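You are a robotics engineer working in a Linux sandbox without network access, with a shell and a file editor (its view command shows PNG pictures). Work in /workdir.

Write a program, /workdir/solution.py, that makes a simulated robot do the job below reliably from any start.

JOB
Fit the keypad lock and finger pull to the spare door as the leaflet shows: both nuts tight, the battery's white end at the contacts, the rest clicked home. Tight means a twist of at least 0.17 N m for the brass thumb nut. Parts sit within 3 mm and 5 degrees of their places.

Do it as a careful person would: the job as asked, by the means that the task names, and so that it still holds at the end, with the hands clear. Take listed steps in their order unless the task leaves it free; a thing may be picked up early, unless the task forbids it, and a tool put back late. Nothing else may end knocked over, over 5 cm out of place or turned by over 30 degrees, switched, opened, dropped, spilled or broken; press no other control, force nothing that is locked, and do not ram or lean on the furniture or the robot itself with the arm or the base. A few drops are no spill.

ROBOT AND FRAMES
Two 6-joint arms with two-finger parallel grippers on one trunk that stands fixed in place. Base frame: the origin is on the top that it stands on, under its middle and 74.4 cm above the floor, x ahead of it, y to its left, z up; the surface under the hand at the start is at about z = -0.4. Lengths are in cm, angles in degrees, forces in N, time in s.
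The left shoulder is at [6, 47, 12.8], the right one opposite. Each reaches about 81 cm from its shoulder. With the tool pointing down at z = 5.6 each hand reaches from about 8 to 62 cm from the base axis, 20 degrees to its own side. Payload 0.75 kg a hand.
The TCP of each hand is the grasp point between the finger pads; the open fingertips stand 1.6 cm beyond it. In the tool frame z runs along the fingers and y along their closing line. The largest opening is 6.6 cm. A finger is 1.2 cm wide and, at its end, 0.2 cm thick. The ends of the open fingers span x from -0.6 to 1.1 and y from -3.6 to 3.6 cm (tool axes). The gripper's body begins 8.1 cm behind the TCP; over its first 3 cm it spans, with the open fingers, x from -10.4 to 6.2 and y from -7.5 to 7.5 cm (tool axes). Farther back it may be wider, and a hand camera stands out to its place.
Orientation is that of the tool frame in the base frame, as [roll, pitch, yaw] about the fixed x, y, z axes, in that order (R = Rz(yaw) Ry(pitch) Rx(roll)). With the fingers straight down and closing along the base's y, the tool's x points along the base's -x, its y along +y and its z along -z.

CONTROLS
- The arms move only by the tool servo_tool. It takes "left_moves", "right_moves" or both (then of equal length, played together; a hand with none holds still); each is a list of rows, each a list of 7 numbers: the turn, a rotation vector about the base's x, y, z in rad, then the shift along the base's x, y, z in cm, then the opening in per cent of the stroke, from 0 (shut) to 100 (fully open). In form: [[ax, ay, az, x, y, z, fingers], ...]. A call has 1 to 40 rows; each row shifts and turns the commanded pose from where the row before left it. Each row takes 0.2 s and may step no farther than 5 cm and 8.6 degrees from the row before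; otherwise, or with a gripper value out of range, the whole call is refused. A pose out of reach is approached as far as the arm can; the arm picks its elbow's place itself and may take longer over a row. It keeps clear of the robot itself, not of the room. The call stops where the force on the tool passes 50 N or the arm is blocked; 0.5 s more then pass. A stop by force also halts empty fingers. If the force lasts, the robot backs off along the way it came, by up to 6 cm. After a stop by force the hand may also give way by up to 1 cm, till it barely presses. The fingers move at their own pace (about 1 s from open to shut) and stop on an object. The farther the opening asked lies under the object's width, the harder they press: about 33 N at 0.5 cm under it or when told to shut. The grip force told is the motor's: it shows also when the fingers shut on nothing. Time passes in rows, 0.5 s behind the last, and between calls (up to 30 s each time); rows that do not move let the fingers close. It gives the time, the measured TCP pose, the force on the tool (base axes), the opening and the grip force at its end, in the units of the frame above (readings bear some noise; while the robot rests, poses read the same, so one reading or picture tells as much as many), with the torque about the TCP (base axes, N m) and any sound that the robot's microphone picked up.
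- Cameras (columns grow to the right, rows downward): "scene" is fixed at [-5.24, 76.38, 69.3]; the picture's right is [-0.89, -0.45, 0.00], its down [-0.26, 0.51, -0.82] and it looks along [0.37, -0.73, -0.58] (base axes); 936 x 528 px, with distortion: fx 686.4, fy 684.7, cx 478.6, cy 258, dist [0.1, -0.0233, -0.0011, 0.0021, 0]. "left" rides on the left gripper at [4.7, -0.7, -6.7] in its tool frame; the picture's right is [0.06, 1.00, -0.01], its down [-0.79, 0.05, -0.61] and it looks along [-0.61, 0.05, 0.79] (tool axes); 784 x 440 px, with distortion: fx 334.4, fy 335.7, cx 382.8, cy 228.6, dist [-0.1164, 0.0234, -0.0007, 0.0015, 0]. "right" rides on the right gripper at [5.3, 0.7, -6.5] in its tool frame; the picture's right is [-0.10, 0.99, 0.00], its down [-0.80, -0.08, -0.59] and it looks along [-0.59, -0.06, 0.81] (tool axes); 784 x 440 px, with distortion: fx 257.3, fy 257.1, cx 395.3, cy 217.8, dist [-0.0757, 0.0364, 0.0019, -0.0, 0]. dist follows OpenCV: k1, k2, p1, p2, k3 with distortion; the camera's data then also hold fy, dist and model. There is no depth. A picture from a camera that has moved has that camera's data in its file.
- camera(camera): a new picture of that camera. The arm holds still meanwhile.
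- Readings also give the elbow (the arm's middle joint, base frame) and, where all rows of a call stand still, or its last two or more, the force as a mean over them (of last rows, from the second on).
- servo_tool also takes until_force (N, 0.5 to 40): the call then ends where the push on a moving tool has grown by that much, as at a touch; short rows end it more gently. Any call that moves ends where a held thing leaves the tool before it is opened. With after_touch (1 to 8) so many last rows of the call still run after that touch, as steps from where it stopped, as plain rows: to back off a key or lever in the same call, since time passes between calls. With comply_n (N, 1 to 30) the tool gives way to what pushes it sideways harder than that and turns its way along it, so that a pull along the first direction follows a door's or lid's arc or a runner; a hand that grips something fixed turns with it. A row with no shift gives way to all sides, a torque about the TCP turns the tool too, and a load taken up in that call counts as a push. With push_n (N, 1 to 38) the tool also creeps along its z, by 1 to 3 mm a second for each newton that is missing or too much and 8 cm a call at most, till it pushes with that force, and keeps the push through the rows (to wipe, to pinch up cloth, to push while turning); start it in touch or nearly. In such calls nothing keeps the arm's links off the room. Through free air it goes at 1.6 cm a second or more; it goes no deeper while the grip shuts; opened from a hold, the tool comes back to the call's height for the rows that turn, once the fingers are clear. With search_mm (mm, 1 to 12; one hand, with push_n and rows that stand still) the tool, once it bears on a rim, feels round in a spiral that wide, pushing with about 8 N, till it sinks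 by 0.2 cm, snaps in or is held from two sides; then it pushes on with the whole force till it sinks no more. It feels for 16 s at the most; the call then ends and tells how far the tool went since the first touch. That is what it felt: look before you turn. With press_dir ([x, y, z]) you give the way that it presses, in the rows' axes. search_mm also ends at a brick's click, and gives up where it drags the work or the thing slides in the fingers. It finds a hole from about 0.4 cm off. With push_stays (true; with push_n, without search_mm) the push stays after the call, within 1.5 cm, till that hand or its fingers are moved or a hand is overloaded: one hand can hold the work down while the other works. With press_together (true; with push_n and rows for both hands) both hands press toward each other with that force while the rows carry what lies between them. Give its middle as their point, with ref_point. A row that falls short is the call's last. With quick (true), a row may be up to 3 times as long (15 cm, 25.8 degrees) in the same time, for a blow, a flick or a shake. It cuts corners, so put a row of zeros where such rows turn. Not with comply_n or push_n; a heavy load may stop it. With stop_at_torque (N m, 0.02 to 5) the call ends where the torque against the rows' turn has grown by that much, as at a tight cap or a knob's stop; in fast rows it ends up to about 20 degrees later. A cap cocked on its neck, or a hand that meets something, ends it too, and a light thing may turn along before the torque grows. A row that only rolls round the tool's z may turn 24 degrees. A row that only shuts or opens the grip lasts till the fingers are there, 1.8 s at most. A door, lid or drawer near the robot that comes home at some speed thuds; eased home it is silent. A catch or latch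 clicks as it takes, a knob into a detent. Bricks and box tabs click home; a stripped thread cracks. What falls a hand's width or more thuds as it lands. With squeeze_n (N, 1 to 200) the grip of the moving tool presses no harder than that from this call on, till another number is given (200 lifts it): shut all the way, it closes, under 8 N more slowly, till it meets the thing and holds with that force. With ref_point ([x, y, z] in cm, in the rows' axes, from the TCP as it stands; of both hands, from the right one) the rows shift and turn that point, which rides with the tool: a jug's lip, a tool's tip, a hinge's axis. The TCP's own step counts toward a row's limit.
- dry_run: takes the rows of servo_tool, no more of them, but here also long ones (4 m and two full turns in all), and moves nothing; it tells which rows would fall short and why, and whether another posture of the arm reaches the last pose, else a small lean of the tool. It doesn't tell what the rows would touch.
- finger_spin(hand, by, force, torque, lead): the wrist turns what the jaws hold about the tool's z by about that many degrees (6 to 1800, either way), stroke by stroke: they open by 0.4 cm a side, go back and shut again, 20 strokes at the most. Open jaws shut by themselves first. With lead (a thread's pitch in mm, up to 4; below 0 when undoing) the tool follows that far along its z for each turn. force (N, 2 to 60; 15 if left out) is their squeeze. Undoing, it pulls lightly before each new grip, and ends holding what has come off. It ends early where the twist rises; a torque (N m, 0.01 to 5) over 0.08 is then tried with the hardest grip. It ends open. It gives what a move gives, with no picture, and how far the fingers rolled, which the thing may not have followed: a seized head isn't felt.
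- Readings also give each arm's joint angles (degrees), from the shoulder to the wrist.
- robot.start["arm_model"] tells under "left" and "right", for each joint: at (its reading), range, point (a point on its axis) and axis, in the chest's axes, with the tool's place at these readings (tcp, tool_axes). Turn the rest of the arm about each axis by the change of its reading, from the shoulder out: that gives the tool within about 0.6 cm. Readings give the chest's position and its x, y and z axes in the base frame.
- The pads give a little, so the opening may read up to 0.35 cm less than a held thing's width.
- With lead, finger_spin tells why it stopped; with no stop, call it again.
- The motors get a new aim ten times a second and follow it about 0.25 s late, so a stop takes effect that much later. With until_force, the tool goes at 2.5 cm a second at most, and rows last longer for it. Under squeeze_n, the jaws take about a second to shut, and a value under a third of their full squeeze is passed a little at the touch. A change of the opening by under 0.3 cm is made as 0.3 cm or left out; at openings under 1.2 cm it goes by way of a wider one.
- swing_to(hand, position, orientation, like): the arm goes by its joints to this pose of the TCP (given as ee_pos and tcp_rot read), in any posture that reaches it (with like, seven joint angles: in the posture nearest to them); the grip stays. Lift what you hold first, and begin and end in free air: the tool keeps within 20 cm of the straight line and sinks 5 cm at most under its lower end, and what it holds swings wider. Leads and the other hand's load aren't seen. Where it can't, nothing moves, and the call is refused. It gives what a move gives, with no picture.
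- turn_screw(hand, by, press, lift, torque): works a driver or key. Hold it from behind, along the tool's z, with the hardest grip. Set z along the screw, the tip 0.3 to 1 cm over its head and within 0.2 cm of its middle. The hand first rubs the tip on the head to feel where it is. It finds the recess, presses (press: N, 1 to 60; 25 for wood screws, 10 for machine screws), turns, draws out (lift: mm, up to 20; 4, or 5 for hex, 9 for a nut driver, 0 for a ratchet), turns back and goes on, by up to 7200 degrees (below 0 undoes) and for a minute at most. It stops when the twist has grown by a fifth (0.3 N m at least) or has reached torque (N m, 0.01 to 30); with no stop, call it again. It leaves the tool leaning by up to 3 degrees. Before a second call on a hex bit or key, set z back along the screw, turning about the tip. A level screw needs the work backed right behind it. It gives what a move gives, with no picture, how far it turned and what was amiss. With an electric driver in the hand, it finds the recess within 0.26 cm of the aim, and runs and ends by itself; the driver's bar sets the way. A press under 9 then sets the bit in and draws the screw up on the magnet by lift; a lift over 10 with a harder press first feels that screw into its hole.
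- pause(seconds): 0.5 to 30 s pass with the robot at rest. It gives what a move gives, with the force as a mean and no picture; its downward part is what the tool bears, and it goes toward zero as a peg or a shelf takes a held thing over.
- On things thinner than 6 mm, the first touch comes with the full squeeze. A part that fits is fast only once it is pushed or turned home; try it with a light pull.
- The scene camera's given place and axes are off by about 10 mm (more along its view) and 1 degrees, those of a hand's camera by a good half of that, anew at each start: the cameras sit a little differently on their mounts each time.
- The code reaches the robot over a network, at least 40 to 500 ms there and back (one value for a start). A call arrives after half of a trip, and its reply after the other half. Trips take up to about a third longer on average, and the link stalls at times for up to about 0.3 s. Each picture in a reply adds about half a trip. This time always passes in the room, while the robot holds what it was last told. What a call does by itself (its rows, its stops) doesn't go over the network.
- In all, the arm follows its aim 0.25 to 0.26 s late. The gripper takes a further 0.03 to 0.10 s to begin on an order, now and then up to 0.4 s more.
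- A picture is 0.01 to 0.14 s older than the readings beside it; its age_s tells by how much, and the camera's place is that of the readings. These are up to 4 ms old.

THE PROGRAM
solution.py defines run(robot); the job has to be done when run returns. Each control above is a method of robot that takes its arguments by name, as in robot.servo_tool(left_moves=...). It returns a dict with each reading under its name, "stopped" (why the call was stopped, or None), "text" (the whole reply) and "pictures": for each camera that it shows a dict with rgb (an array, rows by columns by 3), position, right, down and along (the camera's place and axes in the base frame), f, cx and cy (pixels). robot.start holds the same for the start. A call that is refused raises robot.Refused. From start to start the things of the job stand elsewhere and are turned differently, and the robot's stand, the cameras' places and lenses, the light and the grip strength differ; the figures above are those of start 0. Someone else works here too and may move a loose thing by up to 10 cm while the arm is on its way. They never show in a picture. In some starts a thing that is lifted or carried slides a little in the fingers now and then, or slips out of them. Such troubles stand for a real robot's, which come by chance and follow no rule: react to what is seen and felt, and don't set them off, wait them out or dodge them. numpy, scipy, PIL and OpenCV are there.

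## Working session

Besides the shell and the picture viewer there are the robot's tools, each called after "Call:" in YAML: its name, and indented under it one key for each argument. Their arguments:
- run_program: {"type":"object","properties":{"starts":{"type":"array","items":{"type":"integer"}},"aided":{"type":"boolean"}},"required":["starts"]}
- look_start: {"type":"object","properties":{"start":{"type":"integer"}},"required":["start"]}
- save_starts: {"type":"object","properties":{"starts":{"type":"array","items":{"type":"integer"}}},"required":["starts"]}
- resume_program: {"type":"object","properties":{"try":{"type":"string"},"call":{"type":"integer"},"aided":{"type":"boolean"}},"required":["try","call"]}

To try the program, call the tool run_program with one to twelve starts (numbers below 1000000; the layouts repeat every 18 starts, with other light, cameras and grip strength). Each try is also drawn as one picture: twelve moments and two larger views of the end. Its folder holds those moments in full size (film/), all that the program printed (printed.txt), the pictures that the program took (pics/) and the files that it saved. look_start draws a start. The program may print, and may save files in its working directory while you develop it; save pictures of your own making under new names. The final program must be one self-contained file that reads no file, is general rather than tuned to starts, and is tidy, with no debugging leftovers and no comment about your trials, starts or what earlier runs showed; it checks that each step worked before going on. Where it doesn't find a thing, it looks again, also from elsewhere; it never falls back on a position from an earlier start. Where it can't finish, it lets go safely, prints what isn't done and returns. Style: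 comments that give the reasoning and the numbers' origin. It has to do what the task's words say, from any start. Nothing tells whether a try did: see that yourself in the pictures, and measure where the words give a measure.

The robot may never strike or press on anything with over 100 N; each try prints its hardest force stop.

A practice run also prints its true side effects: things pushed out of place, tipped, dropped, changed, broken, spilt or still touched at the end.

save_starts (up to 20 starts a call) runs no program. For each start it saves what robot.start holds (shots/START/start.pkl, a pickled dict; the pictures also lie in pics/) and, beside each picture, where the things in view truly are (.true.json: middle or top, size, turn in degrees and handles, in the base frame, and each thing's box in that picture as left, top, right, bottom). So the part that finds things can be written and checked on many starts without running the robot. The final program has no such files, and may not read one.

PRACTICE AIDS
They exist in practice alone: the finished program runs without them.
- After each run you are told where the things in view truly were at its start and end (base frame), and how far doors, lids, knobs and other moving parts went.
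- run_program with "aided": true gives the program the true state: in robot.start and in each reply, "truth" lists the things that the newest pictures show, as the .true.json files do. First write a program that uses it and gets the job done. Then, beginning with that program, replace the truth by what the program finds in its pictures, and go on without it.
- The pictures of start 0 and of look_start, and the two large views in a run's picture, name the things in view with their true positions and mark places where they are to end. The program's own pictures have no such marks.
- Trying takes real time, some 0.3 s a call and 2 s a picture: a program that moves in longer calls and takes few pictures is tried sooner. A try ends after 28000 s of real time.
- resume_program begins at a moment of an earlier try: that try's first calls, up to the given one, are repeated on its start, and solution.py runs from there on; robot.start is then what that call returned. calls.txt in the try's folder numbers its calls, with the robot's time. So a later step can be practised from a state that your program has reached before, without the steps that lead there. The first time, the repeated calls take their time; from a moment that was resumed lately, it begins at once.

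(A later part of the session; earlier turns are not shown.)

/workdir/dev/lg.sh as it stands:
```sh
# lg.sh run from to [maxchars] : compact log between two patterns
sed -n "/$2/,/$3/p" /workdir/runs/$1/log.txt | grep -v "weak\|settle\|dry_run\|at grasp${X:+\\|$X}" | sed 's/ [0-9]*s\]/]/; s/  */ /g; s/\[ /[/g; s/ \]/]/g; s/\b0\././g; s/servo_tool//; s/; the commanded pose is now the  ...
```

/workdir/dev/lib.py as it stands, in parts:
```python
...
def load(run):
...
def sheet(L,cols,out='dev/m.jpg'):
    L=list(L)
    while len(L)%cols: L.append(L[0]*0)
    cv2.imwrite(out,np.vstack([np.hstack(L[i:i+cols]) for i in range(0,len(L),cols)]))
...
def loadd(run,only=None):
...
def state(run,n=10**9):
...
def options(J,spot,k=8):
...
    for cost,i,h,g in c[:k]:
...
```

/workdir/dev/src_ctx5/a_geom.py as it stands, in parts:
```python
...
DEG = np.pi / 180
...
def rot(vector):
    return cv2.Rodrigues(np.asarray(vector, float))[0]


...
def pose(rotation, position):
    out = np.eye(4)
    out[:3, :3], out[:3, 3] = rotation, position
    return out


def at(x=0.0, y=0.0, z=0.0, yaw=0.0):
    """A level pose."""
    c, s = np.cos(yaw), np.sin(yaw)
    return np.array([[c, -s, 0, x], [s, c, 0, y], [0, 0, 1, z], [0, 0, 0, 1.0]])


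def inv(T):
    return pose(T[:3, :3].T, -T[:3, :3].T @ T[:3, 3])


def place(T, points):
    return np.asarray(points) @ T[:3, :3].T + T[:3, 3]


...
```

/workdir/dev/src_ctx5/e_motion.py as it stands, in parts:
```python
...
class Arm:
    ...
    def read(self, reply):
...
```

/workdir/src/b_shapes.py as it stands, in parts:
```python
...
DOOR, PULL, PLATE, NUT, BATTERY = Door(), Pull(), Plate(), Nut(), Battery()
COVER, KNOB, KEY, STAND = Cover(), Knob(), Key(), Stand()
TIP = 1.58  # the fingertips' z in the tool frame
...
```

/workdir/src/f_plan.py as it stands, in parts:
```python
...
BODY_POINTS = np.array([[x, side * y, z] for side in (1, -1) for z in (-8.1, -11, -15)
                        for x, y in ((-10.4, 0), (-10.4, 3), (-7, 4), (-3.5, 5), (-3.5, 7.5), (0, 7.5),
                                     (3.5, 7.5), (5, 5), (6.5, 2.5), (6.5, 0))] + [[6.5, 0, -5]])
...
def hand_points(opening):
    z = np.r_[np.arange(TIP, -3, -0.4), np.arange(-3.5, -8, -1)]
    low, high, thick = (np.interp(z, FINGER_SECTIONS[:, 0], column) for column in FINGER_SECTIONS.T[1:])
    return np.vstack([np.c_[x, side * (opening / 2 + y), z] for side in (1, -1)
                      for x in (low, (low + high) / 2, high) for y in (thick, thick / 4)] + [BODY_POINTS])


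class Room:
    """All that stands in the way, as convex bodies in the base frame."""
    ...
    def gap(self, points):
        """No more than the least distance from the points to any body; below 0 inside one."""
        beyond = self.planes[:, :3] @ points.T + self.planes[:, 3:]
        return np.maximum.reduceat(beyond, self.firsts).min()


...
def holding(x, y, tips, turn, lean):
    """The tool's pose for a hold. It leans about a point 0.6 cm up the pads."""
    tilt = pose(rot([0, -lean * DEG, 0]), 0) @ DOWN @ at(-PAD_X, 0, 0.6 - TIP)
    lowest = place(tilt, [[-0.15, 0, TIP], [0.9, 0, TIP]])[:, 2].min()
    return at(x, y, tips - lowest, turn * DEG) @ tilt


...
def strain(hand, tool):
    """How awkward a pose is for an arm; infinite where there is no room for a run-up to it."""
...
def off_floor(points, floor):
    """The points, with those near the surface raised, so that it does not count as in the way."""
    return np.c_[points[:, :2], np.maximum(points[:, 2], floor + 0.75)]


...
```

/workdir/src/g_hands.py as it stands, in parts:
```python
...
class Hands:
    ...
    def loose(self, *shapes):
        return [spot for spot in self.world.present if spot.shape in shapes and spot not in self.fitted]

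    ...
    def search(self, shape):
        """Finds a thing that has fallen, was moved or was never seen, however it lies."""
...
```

View /workdir/runs/027_start18/film.png

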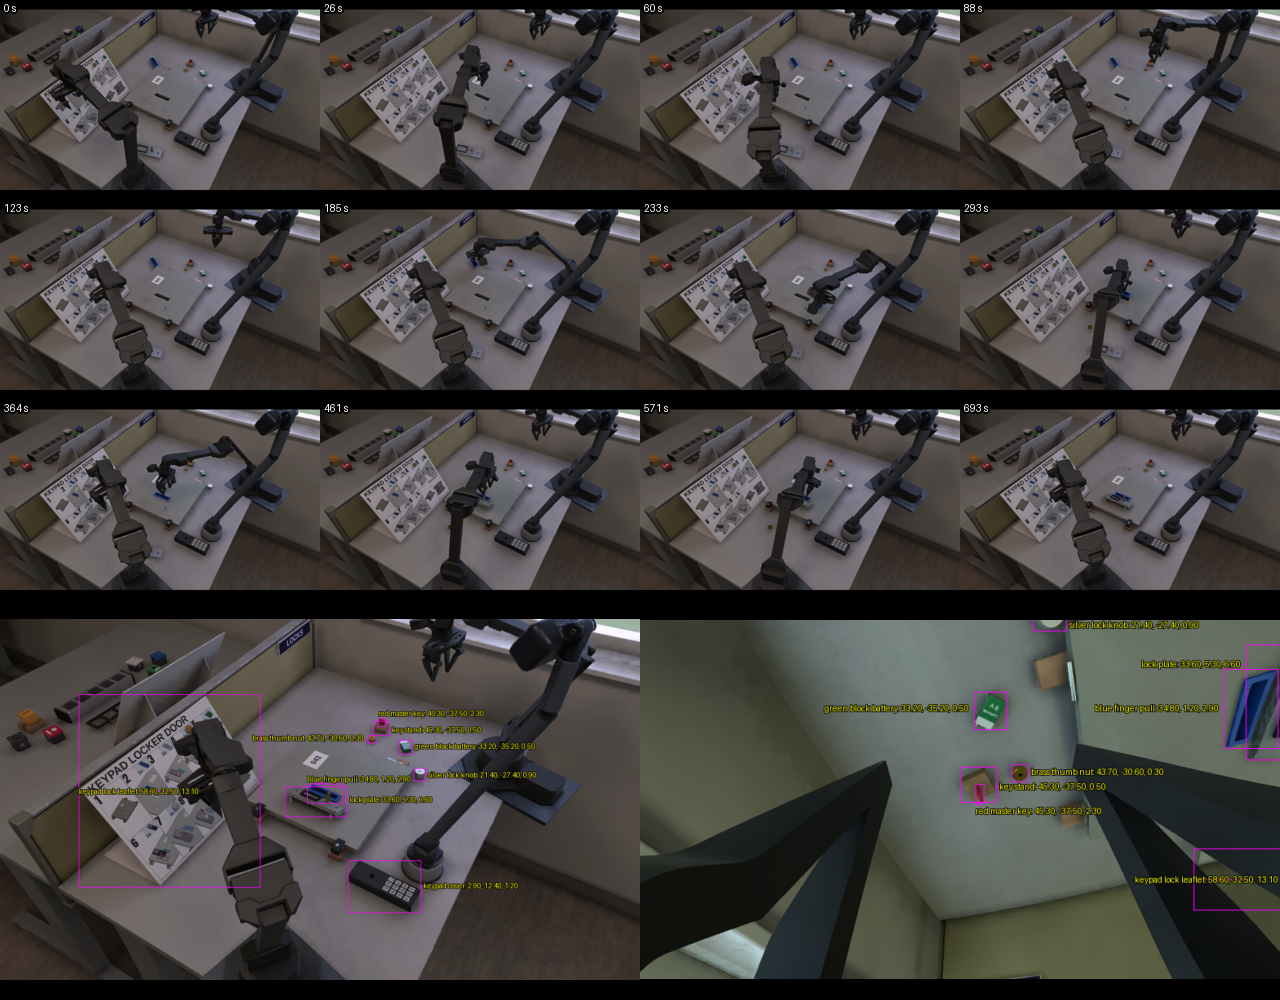

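```bash
cd /workdir && cat > dev/calls.py <<'E'
import pickle,sys,numpy as np
np.set_printoptions(precision=2,suppress=True,linewidth=200)
d=pickle.load(open(f'/workdir/runs/{sys.argv[1]}/dev.pkl','rb'))
for n,name,a,r in d['log']:
    if int(sys.argv[2])<=n<=int(sys.argv[3]) and name=='servo_tool':
        h='left' if 'left_moves' in a else 'right'; m=np.array(a[h+'_moves'])
        print(n,h[0],len(m),'cmd',m[:,3:6].sum(0),np.degrees(m[:,:3].sum(0)).round(1),'pos',r[h+'_ee_pos'],'F',r[h+'_wrist_force'],r[h+'_gripper_width'],*([r[h+'_joint angles']] if len(sys.argv)>4 else []),(r['stopped'] or '')[:50])
E
python dev/calls.py 027_start18 288 297 j; X='grip\|hover' bash dev/lg.sh 027_start24 '== thumb' '!! the' 1500;
```

```text
288 l 7 cmd [ 1.42 -6.51 -9.68] [13.3  2.8  0.2] pos [31.24, 4.08, 12.68] F [-6.1, 11.0, -2.4] 2.28 [61.7, 43.5, 0.0, 43.7, -5.7, 107.8, -13.8] 
289 l 11 cmd [-0.07 -0.38 -1.97] [ 0.4 -0.  -0.1] pos [30.96, 3.16, 10.95] F [-2.1, 4.0, -0.2] 2.28 [62.5, 45.5, 0.0, 43.4, -5.7, 106.1, -12.9] 
290 l 11 cmd [ 0.2   0.56 -0.24] [0.4 0.4 0. ] pos [31.06, 3.81, 10.62] F [-3.5, 5.5, -0.9] 2.28 [62.1, 44.2, 0.0, 46.5, -5.7, 104.7, -13.2] 
293 l 11 cmd [ 0.12 -0.1   0.1 ] [-0.1  0.  -0. ] pos [31.19, 3.64, 11.06] F [0.4, -2.0, 1.8] 2.28 [62.0, 44.4, 0.0, 45.3, -5.7, 105.3, -13.3] 
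296 l 8 cmd [-0.14  0.57 -2.51] [0. 0. 0.] pos [31.02, 4.31, 7.69] F [4.4, -7.9, 0.9] 2.28 [61.9, 44.1, 0.0, 52.4, -5.8, 99.6, -13.2] 
297 l 11 cmd [ 0.29 -1.15  5.06] [0. 0. 0.] pos [31.51, 3.33, 13.17] F [-6.6, 12.4, -3.7] 2.28 [61.9, 47.7, 0.0, 35.2, -6.1, 112.9, -14.1] 
[183] == thumb nut
[184] fetch thumb nut right True [15.9 -29.5 -.69] [-.04 -.04 2.18] r[4.7 -11.4 44.8]
[189] again thumb nut [(65, .94), (64, .93)]
[190] fetch thumb nut right False [16.22 -29.21 -.69] [-.18 -.18 2.71] r[9.4 -22.7 44.3]
[194] again thumb nut [(64, .93), (64, .93)]
[194] !! the thumb nut cannot be got from where it lies
[197] == thumb nut
[209] search thumb nut [16.32 -29.14 -.69] [(92, 0), (91, 0), (90, 0), (85, 180), (42, 101), (35, 40)]
[209] found [16.24 -29.14 -.71] truth-est [-.74 -.36 .01] yaw .0 tilt 0
[210] fetch thumb nut right True [16.24 -29.14 -.71] [.13 -.23 2.26] r[25.1 -14.5 117.9]
[214] again thumb nut [(62, .9), (62, .9)]
[214] !! the thumb nut cannot be got from where it lies
[217] == thumb nut
[229] search thumb nut [16.35 -29.09 -.71] [(91, 0), (90, 0), (87, 0), (84, 180), (46, 22), (37, 82)]
[229] found [16.24 -29.2 -.73] truth-est [-.74 -.3 .03] yaw -.0 tilt 0
[230] fetch thumb nut right False [16.24 -29.2 -.73] [-.18 -.18 2.71] r[9.4 -22.7 44.3]
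[234] again thumb nut [(64, .93), (64, .93)]
[234] !! the thumb nut cannot be got from where it lies
[237] == thumb nut
[249] search thumb nut [16.35 -29.06 -.73] [(94, 0), (92, 0), (83, 180), (39, 19), (37, 90), (32, 24)]
[249] found [16.24 -29.19 -.74] truth-est [-.74 -.31 .04] yaw -.0 tilt 0
[250] fetch thumb nut right True [16.24 -29.19 -.74] [.07 -.25 2.26] r[22. -16.8 103.3]
[254] again thumb nut [(62, .9), (62, .9)]
[254] !! the thumb nut cannot be got from where it lies
[257] == thumb 
```

```bash
cd /workdir && X='hover' bash dev/lg.sh 027_start22 '== key$' 'did not get' 5000; grep "at grasp" runs/027_start22/log.txt | tail -3 | cut -c1-220; grep "stopped in" runs/027_start22/log.txt | cut -c1-200
```

```text
[969] == key
[970] fetch key right False [20.74 -31.71 -.34] [. .15 3.68] r[. . 90.]
[976] again key stand [(58, .97), (58, .97)]
[986] shut 4.33 [.07 .01 -.03] r[-.1 .3 .2] [.48 .55 5.69]
[991] grip 54 1.00 change [.01 -.01 .03] r[-.4 .5 -.1]
[994] put [-.11 .01 -.18] r[.1 .2 -.1] .00 [.6 3.3 7.4]
[999] fetch key left True [17.68 -.19 3.53] [-. -.15 3.68] r[-. -. -90.]
[1006] again key [(54, 1.0), (54, 1.0), (29, .54)]
[1017] shut 2.29 [.07 .08 .15] r[-.1 .3 .1] [-.44 .97 1.94]
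[1023] grip 26 1.00 change [.04 -. -.04] r[. -1. -.6]
[1028] grip 26 1.00 change [.02 . -.04] r[.1 -.4 -.1]
[1028] above [. .] [-.11 .06 1.69] r[-.3 .1 .] [-.57 -.47 2.29]
[1034] grip 26 1.00 change [.01 -.01 -.02] r[-.2 -1.1 .1]
[1034] down [.04 .01 .73] r[-1.8 -.2 -.1] [-1.4 .29 9.23] truth-est [-.32 -.06 -.04] yaw -.6 tilt 0
[1042] grip 25 1.00 change [.01 .01 -.02] r[-.1 -1.6 .4]
[1042] above [. .] [-.14 -.04 1.74] r[-1.8 -. -.3] [.24 -1.11 2.07]
[1047] grip 26 1.00 change [.02 -. -.04] r[-. 2.2 -.2]
[1047] down [-.04 -.01 .97] r[-. -.3 -.3] [-.54 -.87 8.09] truth-est [-.34 -.13 -.14] yaw -.6 tilt 2
[1054] grip 25 1.00 change [. -.01 -.] r[-.2 .1 .1]
[1054] above [.13 .] [.06 .06 1.83] r[-.5 -.3 .1] [-.4 -.57 1.92]
[1058] grip 25 1.00 change [.02 .01 -.02] r[-.1 .7 .1]
[1058] down [.08 .03 1.26] r[-.1 -.5 -.1] [-1.43 -.19 12.16] truth-est [-.36 -.17 -.13] yaw .2 tilt 2
[1066] grip 25 1.00 change [.15 . .09] r[.3 -2. -.1]
[1071] grip 25 1.00 change [-. -. .01] r[. .2 .2]
[1071] above [-.13 .] [-.19 .09 1.6] r[.2 .1 -.] [-.75 .15 2.64]
[1075] grip 25 1.00 change [-. . .] r[.1 .1 .1]
[1075] down [-.05 .08 1.14] r[-. -. -.1] [-.01 -.37 8.75] truth-est [-.33 -.21 -.37] yaw .0 tilt 4
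[1082] grip 25 1.00 change [-.02 -.01 -.01] r[-.1 -2.3 .]
[1082] above [. .13] [-.12 .12 1.54] r[-2.1 -.3 -.1] [-.05 -1.25 3.03]
[1086] grip 25 1.00 change [-. -. -.] r[-. -.3 .]
[1086] down [-.05 .12 1.16] r[-2.7 -.4 -.2] [-.48 .59 9.42] truth-est [-.33 -.15 -.41] yaw -.0 tilt 1
[1094] grip 25 1.00 change [-.01 -. -.02] r[-.2 -1.7 .]
[1094] above [. -.13] [-.09 -.16 1.69] r[-1.6 . .4] [-.71 -.41 2.61]
[1097] grip 25 1.00 change [. .01 -.] r[.2 .4 -.2]
[1097] down [-.06 -.19 1.68] r[-2.1 -.2 .6] [-.81 -.99 16.58] truth-est [-.34 -.13 -.43] yaw .5 tilt 2
[1105] grip 25 1.00 change [-. -.01 -.01] r[-.3 -.7 .1]
[1105] above [. .] [-.11 .09 1.59] r[-.4 -.4 .1] [-1.19 .63 2.77]
[1109] grip 25 1.00 change [. -.01 -.] r[-.2 -.3 -.1]
[1109] down [.03 .08 1.16] r[-.8 -.6 .2] [-1.52 1.08 9.] truth-est [-.31 -.21 -.49] yaw -.1 tilt 3
[1116] grip 25 1.00 change [.01 .01 -.02] r[. -.3 .]
[1116] above [.26 .] [.18 .09 1.7] r[-.3 -. .2] [-.48 -.45 2.64]
[1119] grip 25 1.00 change [.01 .02 -.] r[.5 1.4 -.3]
[1119] down [.18 .04 1.67] r[.5 .2 .4] [-1.62 -.8 17.18] truth-est [-.36 -.19 -.51] yaw -.4 tilt 4
[1127] grip 25 1.00 change [-.01 -.01 .01] r[.1 .1 .1]
[1127] above [-.26 .] [-.37 -.03 1.7] r[.1 . -.2] [-.79 -.34 2.88]
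[1130] grip 25 1.00 change [-. . .02] r[.2 .6 -.]
[1130] down [-.36 -.06 1.67] r[.4 .1 -.1] [-1.23 -.82 16.06] truth-est [-.33 -.24 -.4] yaw .1 tilt 4
[1132] !! the key does not go into its seat
[1136] == key
[1139] grip 25 1.00 change [-.01 .01 .02] r[.3 .2 .]
[1145] grip 25 1.00 change [-.01 -. .01] r[.1 .1 .2]
[1150] grip 25 1.00 change [-. . .01] r[.2 .1 .1]
[1150] above [. .] [-.07 .1 1.6] r[.2 .4 .2] [-.26 -1.19 1.74]
[1154] grip 26 1.00 change [-. -.01 .] r[-. .1 -.]
[1154] down [-.01 .08 1.09] r[. .3 .2] [-.49 -.14 9.2] truth-est [-.27 -.2 -.41] yaw -.2 tilt 3
[1160] grip 25 1.00 change [. . -.01] r[-. -.5 .2]
[1160] above [. .] [-.05 .03 1.58] r[-.4 -.4 -.1] [.02 -.93 2.18]
[1164] grip 25 1.00 change [.01 .01 .] r[.1 1. .1]
[1164] down [-.01 .07 1.11] r[.4 -.5 -.3] [-1.04 -.04 10.79] truth-est [-.38 -.19 -.43] yaw .3 tilt 4
[1172] grip 25 1.00 change [.09 -.01 .03] r[-.2 -2.2 .1]
[1176] grip 25 1.00 change [-. . .] r[. -.2 .1]
[1176] above [.13 .] [.08 .02 1.77] r[-.6 .2 .1] [-1.97 -3.41 16.2]
[1180] grip 25 1.00 change [-.01 -. .01] r[. 2.4 -.3]
[1180] down [.01 .08 1.15] r[1.5 .1 .1] [-2.81 -1.49 22.02] truth-est [-.3 -.3 -.48] yaw -.1 tilt 6
[1187] grip 25 1.00 change [-.05 -.02 -.03] r[-.3 -3.3 .4]
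[1193] grip 25 1.00 change [. . .] r[.1 -.4 .2]
[1193] above [-.13 .] [-.07 .07 1.53] r[-.1 .1 .2] [.37 -2.39 5.42]
[1197] grip 25 1.00 change [-. .01 .] r[.1 . .1]
[1197] down [-.02 .08 1.16] r[-.2 .1 .] [-.89 -1.13 11.38] truth-est [-.26 -.2 -.57] yaw .1 tilt 4
[1205] grip 25 1.00 change [-.05 -.02 -.03] r[-.4 -4.2 .5]
[1208] grip 25 1.00 change [. -. -.01] r[-.1 -.7 .1]
[1208] above [. .13] [.01 .08 1.69] r[-.8 . -.] [-.86 -1.22 4.98]
[1212] grip 25 1.00 change [. . -.01] r[-. -.1 -.1]
[1212] down [-.03 .09 1.11] r[-1.2 -. -.1] [-1.23 -2.13 15.56] truth-est [-.25 -.21 -.53] yaw .1 tilt 2
[1220] grip 26 1.00 change [-.06 . -.03] r[-.1 -4.2 .2]
[1226] grip 26 1.00 change [.04 .01 -.01] r[-.2 2. .]
[1232] grip 26 1.00 change [.02 .02 -.01] r[.3 1.4 -.2]
[1232] above [. -.13] [.04 -.17 1.85] r[1.2 .1 -.1] [-.1 -4.46 15.78]
[1235] grip 27 1.00 ch[1440 2336s]    at grasp [ 0.41  0.42 -0.62] r[-1.2 -0.7 -0.1] [-19.6  22.2  32.7] truth-est [-1.31  1.61 -0.04] yaw 1.3 tilt 90
[1462 2374s]    at grasp [ 0.38  0.43 -0.54] r[-1.  -0.6 -0.7] [-17.5  18.1  27.6] truth-est [-1.31  1.61 -0.06] yaw 1.3 tilt 90
[1484 2412s]    at grasp [ 0.31  0.26 -0.52] r[-0.5 -0.5  0.5] [-14.7  16.7  25.6] truth-est [-1.3   1.62 -0.07] yaw 1.4 tilt 90
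[683 1153s]       > servo_tool {'stop_at_torque': 0.5} stopped in row 9 (left hand): the torque grew by the amount asked; the commanded pose is now the measured one
[704 1175s]       > servo_tool {'stop_at_torque': 0.5} stopped in row 8 (left hand): the held thing left the tool; the commanded pose is now the measured one
[1375 2231s]       > servo_tool {} stopped in row 3 (left hand): the force on the tool passed its limit at 61 N (the readings are from after the stop); the commanded pose is now the measured one
[1394 2262s]       > servo_tool {} stopped in row 7 (left hand): the force on the tool passed its limit at 56 N (the readings are from after the stop); the commanded pose is now the measured one
[1396 2264s]       > servo_tool {} stopped in row 2 (left hand): the force on the tool passed its limit at 69 N (the readings are from after the stop); the commanded pose is now the measured one
[1415 2295s]       > servo_tool {} stopped in row 2 (left hand): the force on the tool passed its limit at 68 N (the readings are from after the stop); the commanded pose is now the measured one
[1439 2335s]       > servo_tool {} stopped in row 2 (left hand): the force on the tool passed its limit at 59 N (the readings are from after the stop); the commanded pose is now the measured one
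[1461 2373s]       > servo_tool {} stopped in row 2 (left hand): the force on the tool passed its limit at 66 N (the readings are from after the stop); the commanded pose is now the measured one
[1483 2411s]       > servo_tool {} stopped in row 2 (left hand): the force on the tool passed its limit at 64 N (the readings are from after the stop); the commanded pose is now the measured one
```

```bash
cd /workdir && cat > dev/downs.py <<'E'
import re,sys,glob,collections
out=collections.defaultdict(list)
for pat in sys.argv[1:]:
  for f in sorted(glob.glob(f'/workdir/runs/{pat}_*/log.txt')):
    cur=None
    for l in open(f):
        m=re.search(r'\] == (.*)',l)
        if m: cur=[]; out[m.group(1)].append((f.split('/')[-2].replace('_start',':')[1:],cur))
        if '   down ' in l:
            v=[[float(x) for x in g.split()] for g in re.findall(r'\[([-\d\. e+]+)\]',l)]
            cur.append('%.2f(%.2f)'%(v[0][2],v[0][2]+v[3][2]) if len(v)>3 else '%.2f'%v[0][2])
for k,v in out.items():
    print(k,' | '.join(n+' '+' '.join(c[:4])+('+%d'%(len(c)-4) if len(c)>4 else '') for n,c in v if c).replace('0.','.'))
E
python dev/downs.py 025 027; python dev/ov.py 027_start22 Key 1023 1034 1075 1109; cat dev/ov.py | head -30
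```

```text
finger pull 25:19 .60(5.83) | 25:21 .50(7.67) | 25:22 .46(3.13) | 25:23 .58(9.63) | 25:24 .58(1.08) | 25:25 .26(2.32) | 25:26 .62(8.69) | 27:18 .52(.37) | 27:19 .70(.81) | 27:21 1.29(1.13) .49(.35) | 27:22 1.27(1.17) .46(.38) | 27:23 .45(.24) | 27:24 .47(.44)
lock plate 25:19 -.04(4.49) | 25:22 -.04(4.54) | 25:23 -.05(3.50) | 25:24 -.06(4.36) | 25:25 -.04(6.26) | 25:26 -.05(3.21) | 27:19 -.03(.02) | 27:21 -.03(-.11) | 27:22 -.06(.02) | 27:23 -.05(-.17) | 27:24 -.04(.03)
thumb nut 25:19 .97(11.43) 1.01(2.75) .94(11.54) | 25:19 1.31(13.43) .63(1.62) | 25:22 .52(6.01) | 25:22 .56(11.43) | 25:23 .52(5.67) | 25:23 .59(8.07) | 25:25 .82(1.98) | 25:25 .59(7.94) | 25:25 .39(5.51) | 25:26 1.13(13.72) .58(8.20) | 25:26 .58(9.89) | 27:19 .95(1.27) .92(1.26) .93(1.27) .91(1.24)+5 | 27:19 .84(1.14) .83(1.13) .82(1.16) .84(1.14)+1 | 27:19 .48(.79) | 27:21 .48(.56) | 27:21 .54(.39) | 27:22 .63(.83) | 27:22 .54(.79) | 27:23 .59(.65) | 27:23 .55(.59)
battery 25:22 .06(8.78) | 25:25 .21(11.48) | 25:26 .42(2.99) .12(9.34) | 27:19 .01(.36) | 27:21 .10(.00) | 27:22 .12(.24) | 27:23 .04(.02)
keypad cover 25:22 .04(7.85) | 25:25 .16(11.62) | 25:26 .08(6.56) | 27:19 .03(.14) | 27:21 .15(-.01) | 27:22 .04(.12) | 27:23 .21(-.07)
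knob 25:22 .13(6.81) | 25:25 .12(11.33) | 25:26 .12(11.90) | 27:19 -.00(.13) | 27:21 .11(.09) | 27:22 .16(.31) | 27:23 .02(-.06)
key 25:22 .89(7.42) 1.24(15.27) 1.35(14.61) .89(7.95)+4 | 25:25 -.06(8.63) | 25:26 .02(7.31) | 27:19 .73(.65) .23(.16) | 27:21 .54(.28) .18(-.09) | 27:22 .73(.69) .97(.83) 1.26(1.13) 1.14(.77)+5 | 27:22 1.09(.68) 1.11(.68) 1.15(.67) 1.16(.59)+5 | 27:23 .18(-.07)
return stand 
# usage: ov.py run Shape n1 n2 ... : crops with the model's edges (as believed / refitted with -f)
exec(open('dev/lib.py').read())
run,sh=sys.argv[1],SHN[sys.argv[2]]; fit='-f' in sys.argv; raw='-r' in sys.argv; ns=[int(x) for x in sys.argv[3:] if x[0]!='-']
V,_=loadd(run,ns); L=[]
for v in V:
    c=[inv(v.d['mount'])@g for s,g in v.holding if s is sh] or [inv(v.d['camera'])@T for s,T in v.d['present'] if SHN[s] is sh]
    T=min(c,key=lambda T:norm(T[:3,3])); txt=str(v.n)
    if fit:
        f=Fit([(v,np.eye(4),sh.edges)],T,[.02,.02,.05,.4,.4,.2],(12,)+NEAR_REACHES); T=f.pose; txt+=f' {f.count} {f.share:.2f}'
    rows=sh.edges(inv(T)[:3,3]); L.append(crop(v,T,rows,380,txt))
sheet(L,min(4,len(L)))
```

View /workdir/dev/m.jpg

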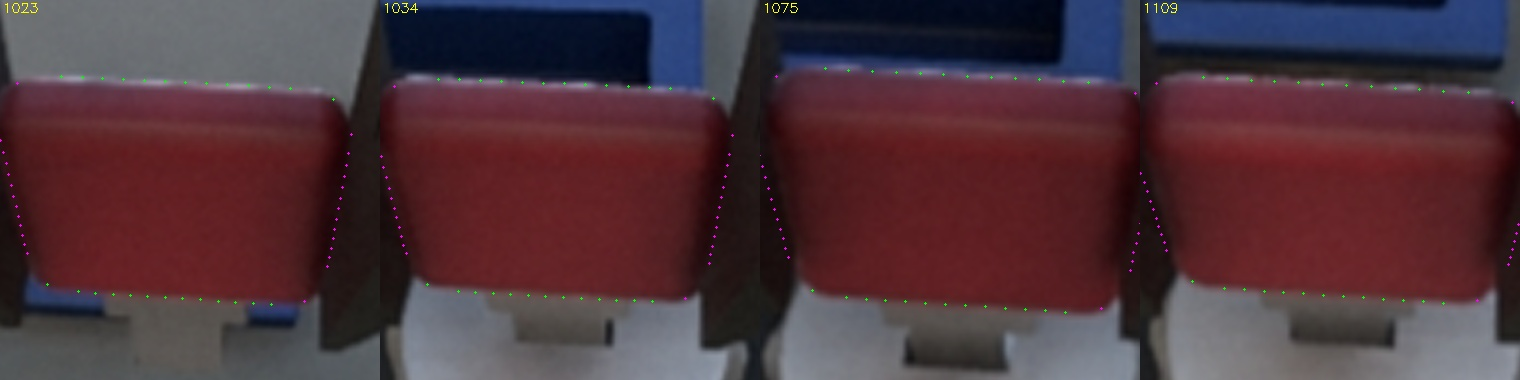

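```bash
cd /workdir && cat dev/pic.py; sed -n '/^def state/,/^def crop/p' dev/lib.py; X='hover\|grip\|above\|down' bash dev/lg.sh 027_start22 'no longer' 'did not get' 1500; ls runs/027_start22/pics | tail -32 | tr '\n' ' '; ls runs/027_start24/pics | sed -n '50,75p' | tr '\n' ' '
```

```text
# pic.py run n.. : whole pictures (rotated) of these calls
exec(open('dev/lib.py').read())
V,_=loadd(sys.argv[1],range(int(sys.argv[2]),int(sys.argv[3])+1)); L=[]
for v in V[:6]:
    im=cv2.rotate(v.lens['rgb'][:,:,::-1].copy(),cv2.ROTATE_180); cv2.putText(im,str(v.n),(2,14),0,.5,(0,255,255)); L.append(cv2.resize(im,None,fx=.75,fy=.75,interpolation=3))
sheet(L,min(3,len(L)))
def state(run,n=10**9):
    V=[v for v in pickle.load(open(f'/workdir/runs/{run}/dev.pkl','rb'))['views'] if v['n']<=n and 'present' in v]
    W=World(); J=Job.__new__(Job); J.world=W; J.fitted=[]; J.arms={h:FakeArm(h) for h in SIDE}; P=V[-1]['present']
    D=[T for s,T in P if s=='Door'][0]; W.bench.value[2]=D[2,3]-3.8; W.door=W.add(DOOR,W.bench,D)
    for s,T in P:
        if s!='Door':
            sp=W.add(SHN[s],W.bench if T[2,3]<D[2,3]-2 else W.door,T); l=place(inv(D),T[:3,3])
            if sp.parent is W.door and abs(l[0])<7.5 and -1<l[1]<9: J.fitted.append(sp)
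    return J
def options(J,spot,k=8):
    room=Room(J.world,[spot]+J.mates(spot.shape)); c=sorted([(grasp_cost(room,h,spot.shape,spot.pose,g),i,h,g) for h in SIDE for i,g in enumerate(grasps(spot.shape,spot.pose))],key=lambda x:x[0])
    for cost,i,h,g in c[:k]:
        if cost<np.inf: print('  %.1f'%cost,h,TW(g.tool@DOWN),'w',g.width,'o %.1f'%g.opening,(lambda s:s and TW(inv(spot.pose)@s[-1]@spot.pose))(J.slide_for(J.arms[h],spot,g)))
[1303] !! the key is no longer where it was
[1305] == key
[1317] search key [27.08 14.22 5.94] [(69, 17), (51, 17), (50, 94), (49, 39), (48, 95), (38, 170)]
[1334] search key [27.61 8.04 2.36] [(55, 62), (49, 0), (45, 0), (31, 165), (27, 180), (24, 166)]
[1360] search key [30.23 23.34 -.76] [(89, 90), (78, 90), (76, 90), (49, 166)]
[1360] found [30.18 23.44 -.79] truth-est [-1.28 1.56 -.11] yaw 1.4 tilt 90
[1361] fetch key left True [30.18 23.44 -.79] [-. -1.39 3.18] r[39. 39. -83.7]
[1368] again key [(68, .94), (68, .94)]
[1375] >  {} stopped in row 3 (left hand): the force on the tool passed its limit at 61 N (the readings are from after the stop)
[1377] !! the fingers did not get round the key
885_left.json 885_left.png 888_left.json 888_left.png 896_left.json 896_left.png 902_left.json 902_left.png 905_left.json 905_left.png 913_left.json 913_left.png 922_left.json 922_left.png 926_left.json 926_left.png 932_right.json 932_right.png 937_right.json 937_right.png 945_right.json 945_right.png 962_left.json 962_left.png 967_left.json 967_left.png 978_left.json 978_left.png 982_left.json 982_left.png 991_left.json 991_left.png 119_right.png 128_right.json 128_right.png 132_right.json 132_right.png 147_right.json 147_right.png 151_right.json 151_right.png 158_left.json 158_left.png 163_left.json 163_left.png 175_left.json 175_left.png 181_left.json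 181_left.png 198_left.json 198_left.png 209_left.json 209_left.png 214_left.json 214_left.png 220_right.json 220_right.png 226_right.json 
```

```bash
cd /workdir && python dev/calls.py 027_start22 1369 1377; python - <<'E'
exec(open('dev/lib.py').read())
L=[]
for run,ns in (('027_start22',[1351,1352,1353,1354,1355,1356]),('027_start22',[1367,1368]),('027_start22',[1372,1373,1374]),('027_start24',list(range(198,210)))):
    V,_=loadd(run,ns)
    for v in V[:1 if '22' in run else 3]:
        im=cv2.rotate(v.lens['rgb'][:,:,::-1].copy(),cv2.ROTATE_180); cv2.putText(im,str(v.n),(2,14),0,.5,(0,255,255)); L.append(cv2.resize(im,None,fx=.66,fy=.66,interpolation=3))
sheet(L,3)
J=state('027_start24',210); D=J.world.door.pose
for s in J.loose(NUT): print(place(inv(D),s.pose[:3,3]),s.pose[:3,3]); options(J,s,6)
J=state('027_start22',1374); D=J.world.door.pose
for s in J.loose(KEY): print(place(inv(D),s.pose[:3,3]),(inv(D)@s.pose)[:3,2]); options(J,s,6)
E
```

```text
1369 l 18 cmd [ 1.07 -1.85 -2.14] [-38.3 -14.9   8.4] pos [27.38, 27.44, 6.53] F [4.2, -2.5, -2.1] 4.0 
1370 l 2 cmd [ 0.15  0.22 -2.67] [-0.3 -0.2  0.2] pos [27.62, 27.59, 4.24] F [0.4, -1.3, 2.2] 4.0 
1371 l 11 cmd [ 0.48 -0.79 -1.48] [0.1 0.2 0. ] pos [28.25, 26.88, 2.66] F [0.6, -2.4, 2.0] 4.0 
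1374 l 7 cmd [ 0.67 -1.17 -1.61] [0. 0. 0.] pos [28.67, 26.52, 1.28] F [-23.5, 20.1, 31.7] 3.85 
1375 l 3 cmd [ 0.22 -0.39 -0.54] [0. 0. 0.] pos [28.67, 26.44, 1.3] F [0.3, -1.7, -0.8] 4.0 stopped in row 3 (left hand): the force on the too
1376 l 2 cmd [ 0.21 -0.37 -0.51] [0. 0. 0.] pos [28.99, 26.46, 1.3] F [-18.8, 21.0, 30.5] 4.03 
1377 l 11 cmd [-1.65  2.9   3.98] [0. 0. 0.] pos [27.4, 28.84, 4.69] F [3.5, -2.2, -2.1] 4.0 
[-29.3  -15.94  -3.85] [  4.94 -18.46  -0.68]
  0.0 right [0.   0.15 2.03] r[ 0.  0. 90.] w 2.5 o 4.1 []
  0.0 right [-0.04  0.14  2.03] r[  0.   0. 105.] w 2.5 o 4.1 []
  0.0 right [0.04 0.14 2.03] r[ 0.  0. 75.] w 2.5 o 4.1 []
  0.1 right [-0.07  0.13  2.03] r[  0.   0. 120.] w 2.5 o 4.1 []
  0.1 right [0.08 0.13 2.03] r[ 0.  0. 60.] w 2.5 o 4.1 []
  0.2 right [-0.11  0.11  2.03] r[  0.   0. 135.] w 2.5 o 4.1 []
[ 0.67 16.26 -3.7 ] [-0.4   0.91  0.  ]
  7.4 left [-0.   -1.39  3.18] r[ 39.   39.  -83.7] w 2.4000001122354746 o 4.0 []
  8.4 left [-0.   -1.39  3.18] r[ 39.   39.  -83.7] w 2.4000001122354746 o 3.2 []
  12.9 left [-0.   -1.18  2.51] r[ 69.3  69.3 -69.3] w 2.4000001122354746 o 4.0 []
  13.9 left [-0.   -1.18  2.51] r[ 69.3  69.3 -69.3] w 2.4000001122354746 o 3.2 []
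  14.9 left [-0.   -1.18  2.81] r[ 69.3 -69.3  69.3] w 2.4000001122354746 o 4.0 []
  15.9 left [-0.   -1.18  2.81] r[ 69.3 -69.3  69.3] w 2.4000001122354746 o 3.2 []
```

View /workdir/dev/m.jpg

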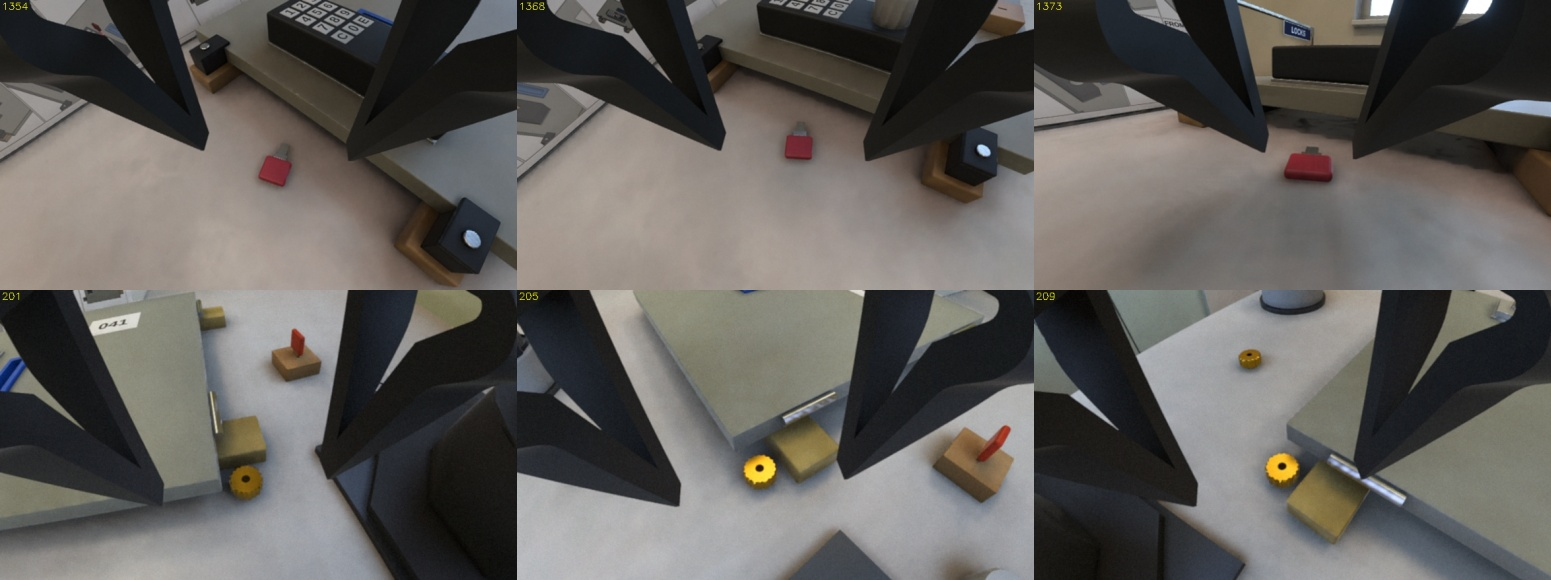

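```bash
cd /workdir && python - <<'E'
exec(open('dev/lib.py').read())
J=state('027_start24',214); D=J.world.door.pose
s=J.loose(NUT)[-1]; print(place(inv(D),s.pose[:3,3]),s.pose[:3,3])
room=Room(J.world,[s]); T=s.pose
res=[]
for tips in (.45,.9):
 for roll in (0,15):
  for lean in (0,12,-12,24,-24,36,45):
   for spare in (1.6,.9,.5):
    best=(-9,)
    for turn in range(0,360,15):
      for sg in (1,-1):
        tool=T@holding(0,0,tips,turn,lean)@at(z=TIP)@pose(rot([sg*roll*DEG,0,0]),0)@at(z=-TIP)
        if strain('right',tool)==np.inf: continue
        g=min(room.gap(off_floor(place(tool,hand_points(2.5+spare)),T[2,3])),room.gap(place(tool,BODY_POINTS))-.7)
        best=max(best,(round(g,2),turn,sg))
    if best[0]>-.3 and (tips<.5 or not roll): res.append((tips,roll,lean,spare,*best))
for r in res: print(*r,end=' | ')
E
```

```text
[-16.75 -25.04  -3.83] [ 16.24 -29.14  -0.71]
0.45 0 12 0.5 -0.24 135 1 | 0.45 0 24 0.9 -0.18 120 1 | 0.45 0 24 0.5 -0.04 120 1 | 0.45 15 0 1.6 -0.18 120 1 | 0.45 15 0 0.9 -0.09 165 1 | 0.45 15 0 0.5 0.09 165 1 | 0.45 15 12 1.6 -0.11 120 1 | 0.45 15 12 0.9 -0.04 135 1 | 0.45 15 12 0.5 0.07 165 1 | 0.45 15 -12 1.6 -0.24 300 -1 | 0.45 15 -12 0.9 -0.1 300 -1 | 0.45 15 -12 0.5 -0.08 135 1 | 0.45 15 24 1.6 -0.03 120 1 | 0.45 15 24 0.9 0.01 135 1 | 0.45 15 24 0.5 0.17 135 1 | 0.45 15 -24 1.6 -0.18 300 -1 | 0.45 15 -24 0.9 0.04 300 -1 | 0.45 15 -24 0.5 -0.07 300 -1 | 0.45 15 36 1.6 -0.22 105 1 | 0.45 15 36 0.9 -0.25 120 1 | 0.45 15 36 0.5 -0.23 225 1 | 0.45 15 45 1.6 -0.24 105 1 | 0.9 0 0 0.5 -0.26 150 1 | 0.9 0 12 0.9 -0.25 135 1 | 0.9 0 12 0.5 -0.07 135 1 | 0.9 0 -12 0.5 -0.22 345 1 | 0.9 0 24 1.6 -0.25 120 1 | 0.9 0 24 0.9 -0.19 150 1 | 0.9 0 24 0.5 -0.08 150 1 | 0.9 0 -24 0.5 -0.28 15 1 | 
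```

```bash
cd /workdir; grep -B3 -A6 "key cannot be" runs/027_start19/log.txt | grep -v "weak\|settle" | sed 's/  */ /g' | cut -c1-190;  grep -B4 "!! the right arm was stopped" runs/027_start19/log.txt | sed 's/  */ /g'| cut -c1-190; for s in 19 21 22 23; do grep "twist\|did not come\|stroke [23]" runs/027_start$s/log.txt | grep -v "stroke 24" | sed 's/  */ /g; s/\b0\././g; s/ [0-9]*s\]/]/' | cut -c1-130; echo; done
```

```text
[1156 2034s] > dry_run {} right hand would fall short: row 9 (row 9: the arm would meet the robot's body; short by 1.3 cm and 2.0 degrees; no clear posture reaches the last pose from here; i
[1157 2034s] > dry_run {} right hand would fall short: row 6 (row 6: the arm would meet the robot's body; short by 1.0 cm and 2.0 degrees; no clear posture reaches the last pose from here; i
[1158 2034s] > dry_run {} right hand would fall short: row 10 (row 10: the arm would meet the robot's body; short by 0.9 cm and 2.0 degrees; no clear posture reaches the last pose from here;
[1158 2034s] !! the key cannot be got from where it lies
[1160 2044s] == key
[1161 2044s] > dry_run {} right hand would fall short: row 9 (row 9: the arm would meet the robot's body; short by 2.1 cm and 4.0 degrees; no clear posture reaches the last pose from here)
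[1174 2069s] > dry_run {} right hand would fall short: row 7 (row 7: the arm would meet the robot's body; short by 1.0 cm and 2.0 degrees; no clear posture reaches the last pose from here; i
[1180 2078s] search key [ 21.94 -43.57 -0.72] [(67, 75), (46, 7), (40, 7), (0, 87)]
[1255 2244s] weak door 15 0.60
[1261 2252s] search key [56.71 22.7 3.83] []
[1275 2280s] search key [23.42 14.94 3.43] [(67, 32), (65, 32), (47, 17), (42, 173)]
[1309 2378s] > servo_tool {} right hand out of reach, approached as far as the arm can: row 7 (row 7: the arm would meet the robot's body; short by 0.9 cm and 0.0 degrees)
[1309 2378s] !! the right arm was stopped: out of reach
[462] stroke 2 [-.21 -.17 .28] r[ .6 -.3 37.3] [ 2.4 -4.3 .1] 2.43 .12
[479] twist [. .04 .09 .06 .02 .06 .06 .04 .04 .06 .06 .07 .08 .02 .06] .04
[555] stroke 22 [-.13 -.1 .13] r[-.1 .3 37.3] [-.2 -1.1 -.7] 2.40 .13
[572] twist [. .08 .07 .05 .09 .06 .01 .1 .09 .08 .08 .05 .05 .05 .09] .05
[600] stroke 30 [.06 .03 .03] r[-.4 1.1 36.9] [-.4 -2.2 .8] 2.37 .28
[617] twist [. .23 .27 .25 .24 .16 .26 .17 .25 .16 .24 .16 .27 .15 .22] .06
[741] stroke 3 [-.06 -.12 .43] r[ .6 .1 37.8] [-2.8 2.1 -.8] 2.40 .13
[758] twist [. .05 .05 .04 .03 .04 .04 .03 .03 .05 .04 .01 .03 .03 .02] .06
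[858] stroke 29 [-.05 -.09 -.08] r[ .2 1. 37.2] [ 1.1 -1.5 . ] 2.40 .25
[875] twist [. .19 .17 .17 .17 .15 .2 .16 .14 .14 .1 .1 .1 .11 .11] .07
[879] stroke 31 [ .04 -.03 -.05] r[ . 1. 36.8] [-2. 2.1 -.8] 2.40 .29
[896] twist [. .06 .19 .21 .15 .2 .19 .18 .16 .15 .13 .17 .13 .1 .13] .07
[900] stroke 33 [ 1.01 .72 -.17] r[-1.5 3.9 37.6] [-12.6 13.2 10.3] 1.57 .17
[917] twist [. .08 .2 .18 .16 .19 .18 .19 .16 .19 .12 .1 .16 .11 .12] .07
[921] stroke 35 [ 1. .7 -.25] r[-1.5 3.7 37.8] [-19. 20.4 7.7] 1.57 .11
[938] twist [. .02 .24 .22 .2 .22 .19 .23 .15 .2 .19 .15 .17 .15 .17] .07
[938] stroke 36 [-. .01 -.22] r[-.5 .5 -3.7] [ 2.2 -2.7 7.2] 2.37 .25
[942] stroke 37 [.13 .02 .22] r[ .1 1.1 37.1] [-4.2 4.5 1. ] 2.37 .28
[959] twist [. .22 .17 .24 .2 .23 .18 .2 .14 .2 .24 .15 .22 .2 .19] .07

[418] stroke 29 [.28 .11 .08] r[-.4 1.1 36.8] [ 1.3 -4.2 -.4] 2.37 .29
[435] twist [. .08 .2 .27 .17 .19 .18 .2 .19 .21 .23 .14 .21 .22 .21] .06
[607] stroke 28 [.14 .05 .17] r[-.1 1.1 37.2] [-.3 -1.6 -.7] 2.42 .24
[624] twist [. .09 .32 .21 .3 .17 .3 .26 .26 .28 .28 .35 .22 .32 .24] .06

[389] stroke 28 [.21 .1 .12] r[-.2 .9 37.5] [ .7 -2.8 -.3] 2.41 .17
[406] twist [. .08 .3 .28 .15 .25 .21 .23 .29 .21 .3 .33 .16 .34 .21] .08
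[544] twist [. .07 .08 .03 .04 .06 .05 .03 .05 .11 .06 .04 .05 .05 .04] .05
[597] twist [ . .01 .01 .02 -.01 .04 .06 .06 .05 .06 .04 -.01 .02 .03 .03] .05
[641] stroke 30 [.19 .08 .03] r[ .1 1.6 36.8] [-.3 -1.6 3.2] 2.37 .30
[658] twist [. .15 .16 .17 .13 .21 .13 .16 .14 .13 .15 .14 .08 .05 .07] .06
[662] stroke 32 [.19 .1 .04] r[-. 1.5 37. ] [-2.2 2.5 .1] 2.41 .27
[679] twist [. .03 .15 .15 .12 .12 .14 .13 .12 .15 .1 .1 .1 .08 .13] .06
[683] stroke 34 [.82 .24 .03] r[-1.3 2.5 16.4] [ 1.9 -.1 .8] 2.18 -.16
[700] twist [. .11 .06 .08 .1 .06 .11 .17 .16 .23 .17 .19 .22 .15 .19] .06
[704] stroke 36 [ 1.67 .35 -.09] r[-2.1 4.4 12.5] [-.1 .3 1.7] .55 .03
[711] !! the thumb nut did not come tight
[740] twist [. .17 .27 .18 .26 .18 .27 .21 .14 .22 .24 .25 .22 .23 .22] .05

[347] twist [. .1 .1 .03 .05 .05 .07 .11 .05 .06 .1 .04 .07 .06 .05] .04
[404] twist [. .01 .1 .05 .1 . .09 .08 .12 .08 .1 .05 .1 .02 .08] .05
[448] stroke 30 [.16 .06 .15] r[-.2 1.1 37.2] [-3.8 2. . ] 2.42 .16
[465] twist [. .02 .23 .19 .28 .15 .28 .24 .26 .21 .12 .27 .28 .21 .26] .06
[643] stroke 29 [.24 .12 .06] r[-.2 1.7 37. ] [-1.2 -.6 -.3] 2.37 .28
[660] twist [. .12 .1 .11 .08 .11 .1 .06 .05 .05 .04 .1 .06 .09 .1 ] .08
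[664] stroke 31 [.15 .03 .06] r[-. 1.4 37.4] [-.9 .9 .1] 2.39 .22
[681] twist [ . .02 .18 .11 .14 .12 .1 .08 .04 .05 .02 -.01 .05 .06 .12] .08
[685] stroke 33 [.22 .07 .05] r[-. 1.7 37.3] [-2.3 . 1.2] 2.37 .29
[702] twist [. .11 .15 .12 .15 .09 .12 .14 .08 .09 .12 .01 .01 .06 .03] .08
[706] stroke 35 [.23 .08 .04] r[-. 1.8 37.1] [-4.6 2.6 -.5] 2.37 .27
[723] twist [. .15 .13 .12 .13 .12 .12 .11 .11 .09 .09 .06 .06 .03 .04] .08
[723] stroke 36 [.04 .07 .05] r[-.6 .9 .3] [ .6 -.8 .5] 2.34 .12
[727] stroke 37 [ .2 .09 -.04] r[ . 1.8 37. ] [-1.2 .8 1.7] 2.37 .28
[744] twist [. .12 .15 .12 .18 .1 .13 .09 .13 .09 .11 .08 .05 .08 . ] .08
[748] stroke 39 [ .2 .07 -.04] r[ .2 1.9 36.9] [-3.6 1.9 -.5] 2.37 .27
[765] twist [. .1 .19 .19 .12 .11 .09 .11 .11 .11 .11 .07 .06 .06 .03] .08
[786] twist [. .11 .18 .19 .17 .16 .17 .12 .09 .09 .12 .09 .09 .09 .05] .08
[807] twist [. .09 .17 .13 .17 .11 .17 .08 .08 .11 .11 .07 .06 .04 .08] .08
[828] twist [. .09 .22 .07 .18 .19 .22 .16 .18 .14 .12 .15 .12 .14 .15] .08
[849] twist [. .03 .15 .21 .2 .17 .15 .15 .16 .11 .16 .15 .14 .15 .08] .08
[858] !! the thumb nut did not come tight
[903] twist [. .01 .23 .25 .21 .23 .23 .24 .24 .23 .2 .22 .13 .22 .2 ] .08
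```

```bash
cd /workdir && sed -n '/== key$/,$p' runs/027_start19/log.txt | grep -c dry_run;  X='grip\|hover' bash dev/lg.sh 027_start19 '== key$' 'cpu' 3300; python - <<'E'
import pickle
d=pickle.load(open('/workdir/runs/027_start19/dev.pkl','rb'))
for n,name,a,r in d['log']:
    if n in (1150,1156,1157): print(n,len(a['right_moves']),r['text'][:420])
E
```

```text
28
[1137] == key
[1158] !! the key cannot be got from where it lies
[1160] == key
[1180] search key [21.94 -43.57 -.72] [(67, 75), (46, 7), (40, 7), (0, 87)]
[1212] search key [22.09 -43.57 -.08] [(56, 70), (55, 41), (39, 148), (37, 39), (29, 62), (0, 90)]
[1261] search key [56.71 22.7 3.83] []
[1275] search key [23.42 14.94 3.43] [(67, 32), (65, 32), (47, 17), (42, 173)]
[1309] >  {} right hand out of reach, approached as far as the arm can: row 7 (row 7: the arm would meet the robot's body; short by .9 cm and .0 degre
[1309] !! the right arm was stopped: out of reach
[1312] == key
[1332] search key [21.94 -43.57 -.8] [(70, 56), (58, 54), (57, 78), (42, 11), (41, 38), (35, 62)]
[1332] found [24.55 -44.01 1.03] truth-est [-2.25 .71 -1.03] yaw 4.7 tilt 0
[1333] fetch key right False [24.55 -44.01 1.03] [-.73 -.04 2.97] r[83.2 2. -156.8]
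[1340] again key stand [(67, .96), (66, .94)]
[1346] shut 4.35 [.04 -.06 .04] r[.2 . .3] [1.77 .61 2.5]
[1356] put [.08 -.09 -.17] r[-.2 -.1 .2] .00 [-.1 2.2 4.5]
[1361] fetch key left True [21.96 -.12 3.8] [-. -.15 3.68] r[-. -. -90.]
[1368] again key [(54, 1.0), (54, 1.0), (21, .39), (18, .33)]
[1376] shut 2.27 [-.07 -.07 .14] r[-.1 -.2 -.] [-.42 .59 3.12]
[1393] above [. .] [-.09 .07 1.57] r[-.1 .1 -.3] [-1.3 1.32 .84]
[1399] down [.04 .01 .73] r[-2.2 . -.2] [.23 -.64 6.73] truth-est [.38 .04 -.08] yaw -.7 tilt 1
[1407] above [. .] [-.08 .11 1.82] r[-.4 .2 .] [.51 -1.18 2.5]
[1412] >  {} heard: snap
[1416] down [.01 .03 .23] r[-1.7 -.1 -.2] [.12 -.72 12.1] truth-est [.4 .03 -.07] yaw .2 tilt 0
[1416] pushed [.12 -.72 12.1] snap
[1428] seated key 1.00 [.04 .02 .06 -.] truth-est [.39 .05 .06] yaw .4 tilt 0
[1428] == return stand
[1429] fetch key stand right True [21.98 -.1 3.15] [.15 . 1.98] r[. . .]
[1434] again key stand [(72, 1.0), (72, 1.0)]
[1441] shut 4.35 [.11 -.03 .17] r[-.1 .2 -.5] [-1.01 -2.66 2.38]
[1452] put [.01 .15 -.18] r[.7 . -.1] .00 [-8.9 -2.3 33.6]
[1461] cpu 284.73
1150 6 right hand would fall short: row 6 (row 6: the arm would meet the robot's body; short by 1.3 cm and 2.0 degrees; no clear posture reaches the last pose from here; it does with the tool turned by [-8.0, 12.0, -2.0] degrees about the base axes)
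1156 9 right hand would fall short: row 9 (row 9: the arm would meet the robot's body; short by 1.3 cm and 2.0 degrees; no clear posture reaches the last pose from here; it does with the tool turned by [3.0, 14.0, -6.0] degrees about the base axes)
1157 6 right hand would fall short: row 6 (row 6: the arm would meet the robot's body; short by 1.0 cm and 2.0 degrees; no clear posture reaches the last pose from here; it does with the tool turned by [-9.0, 12.0, -4.0] degrees about the base axes)
```

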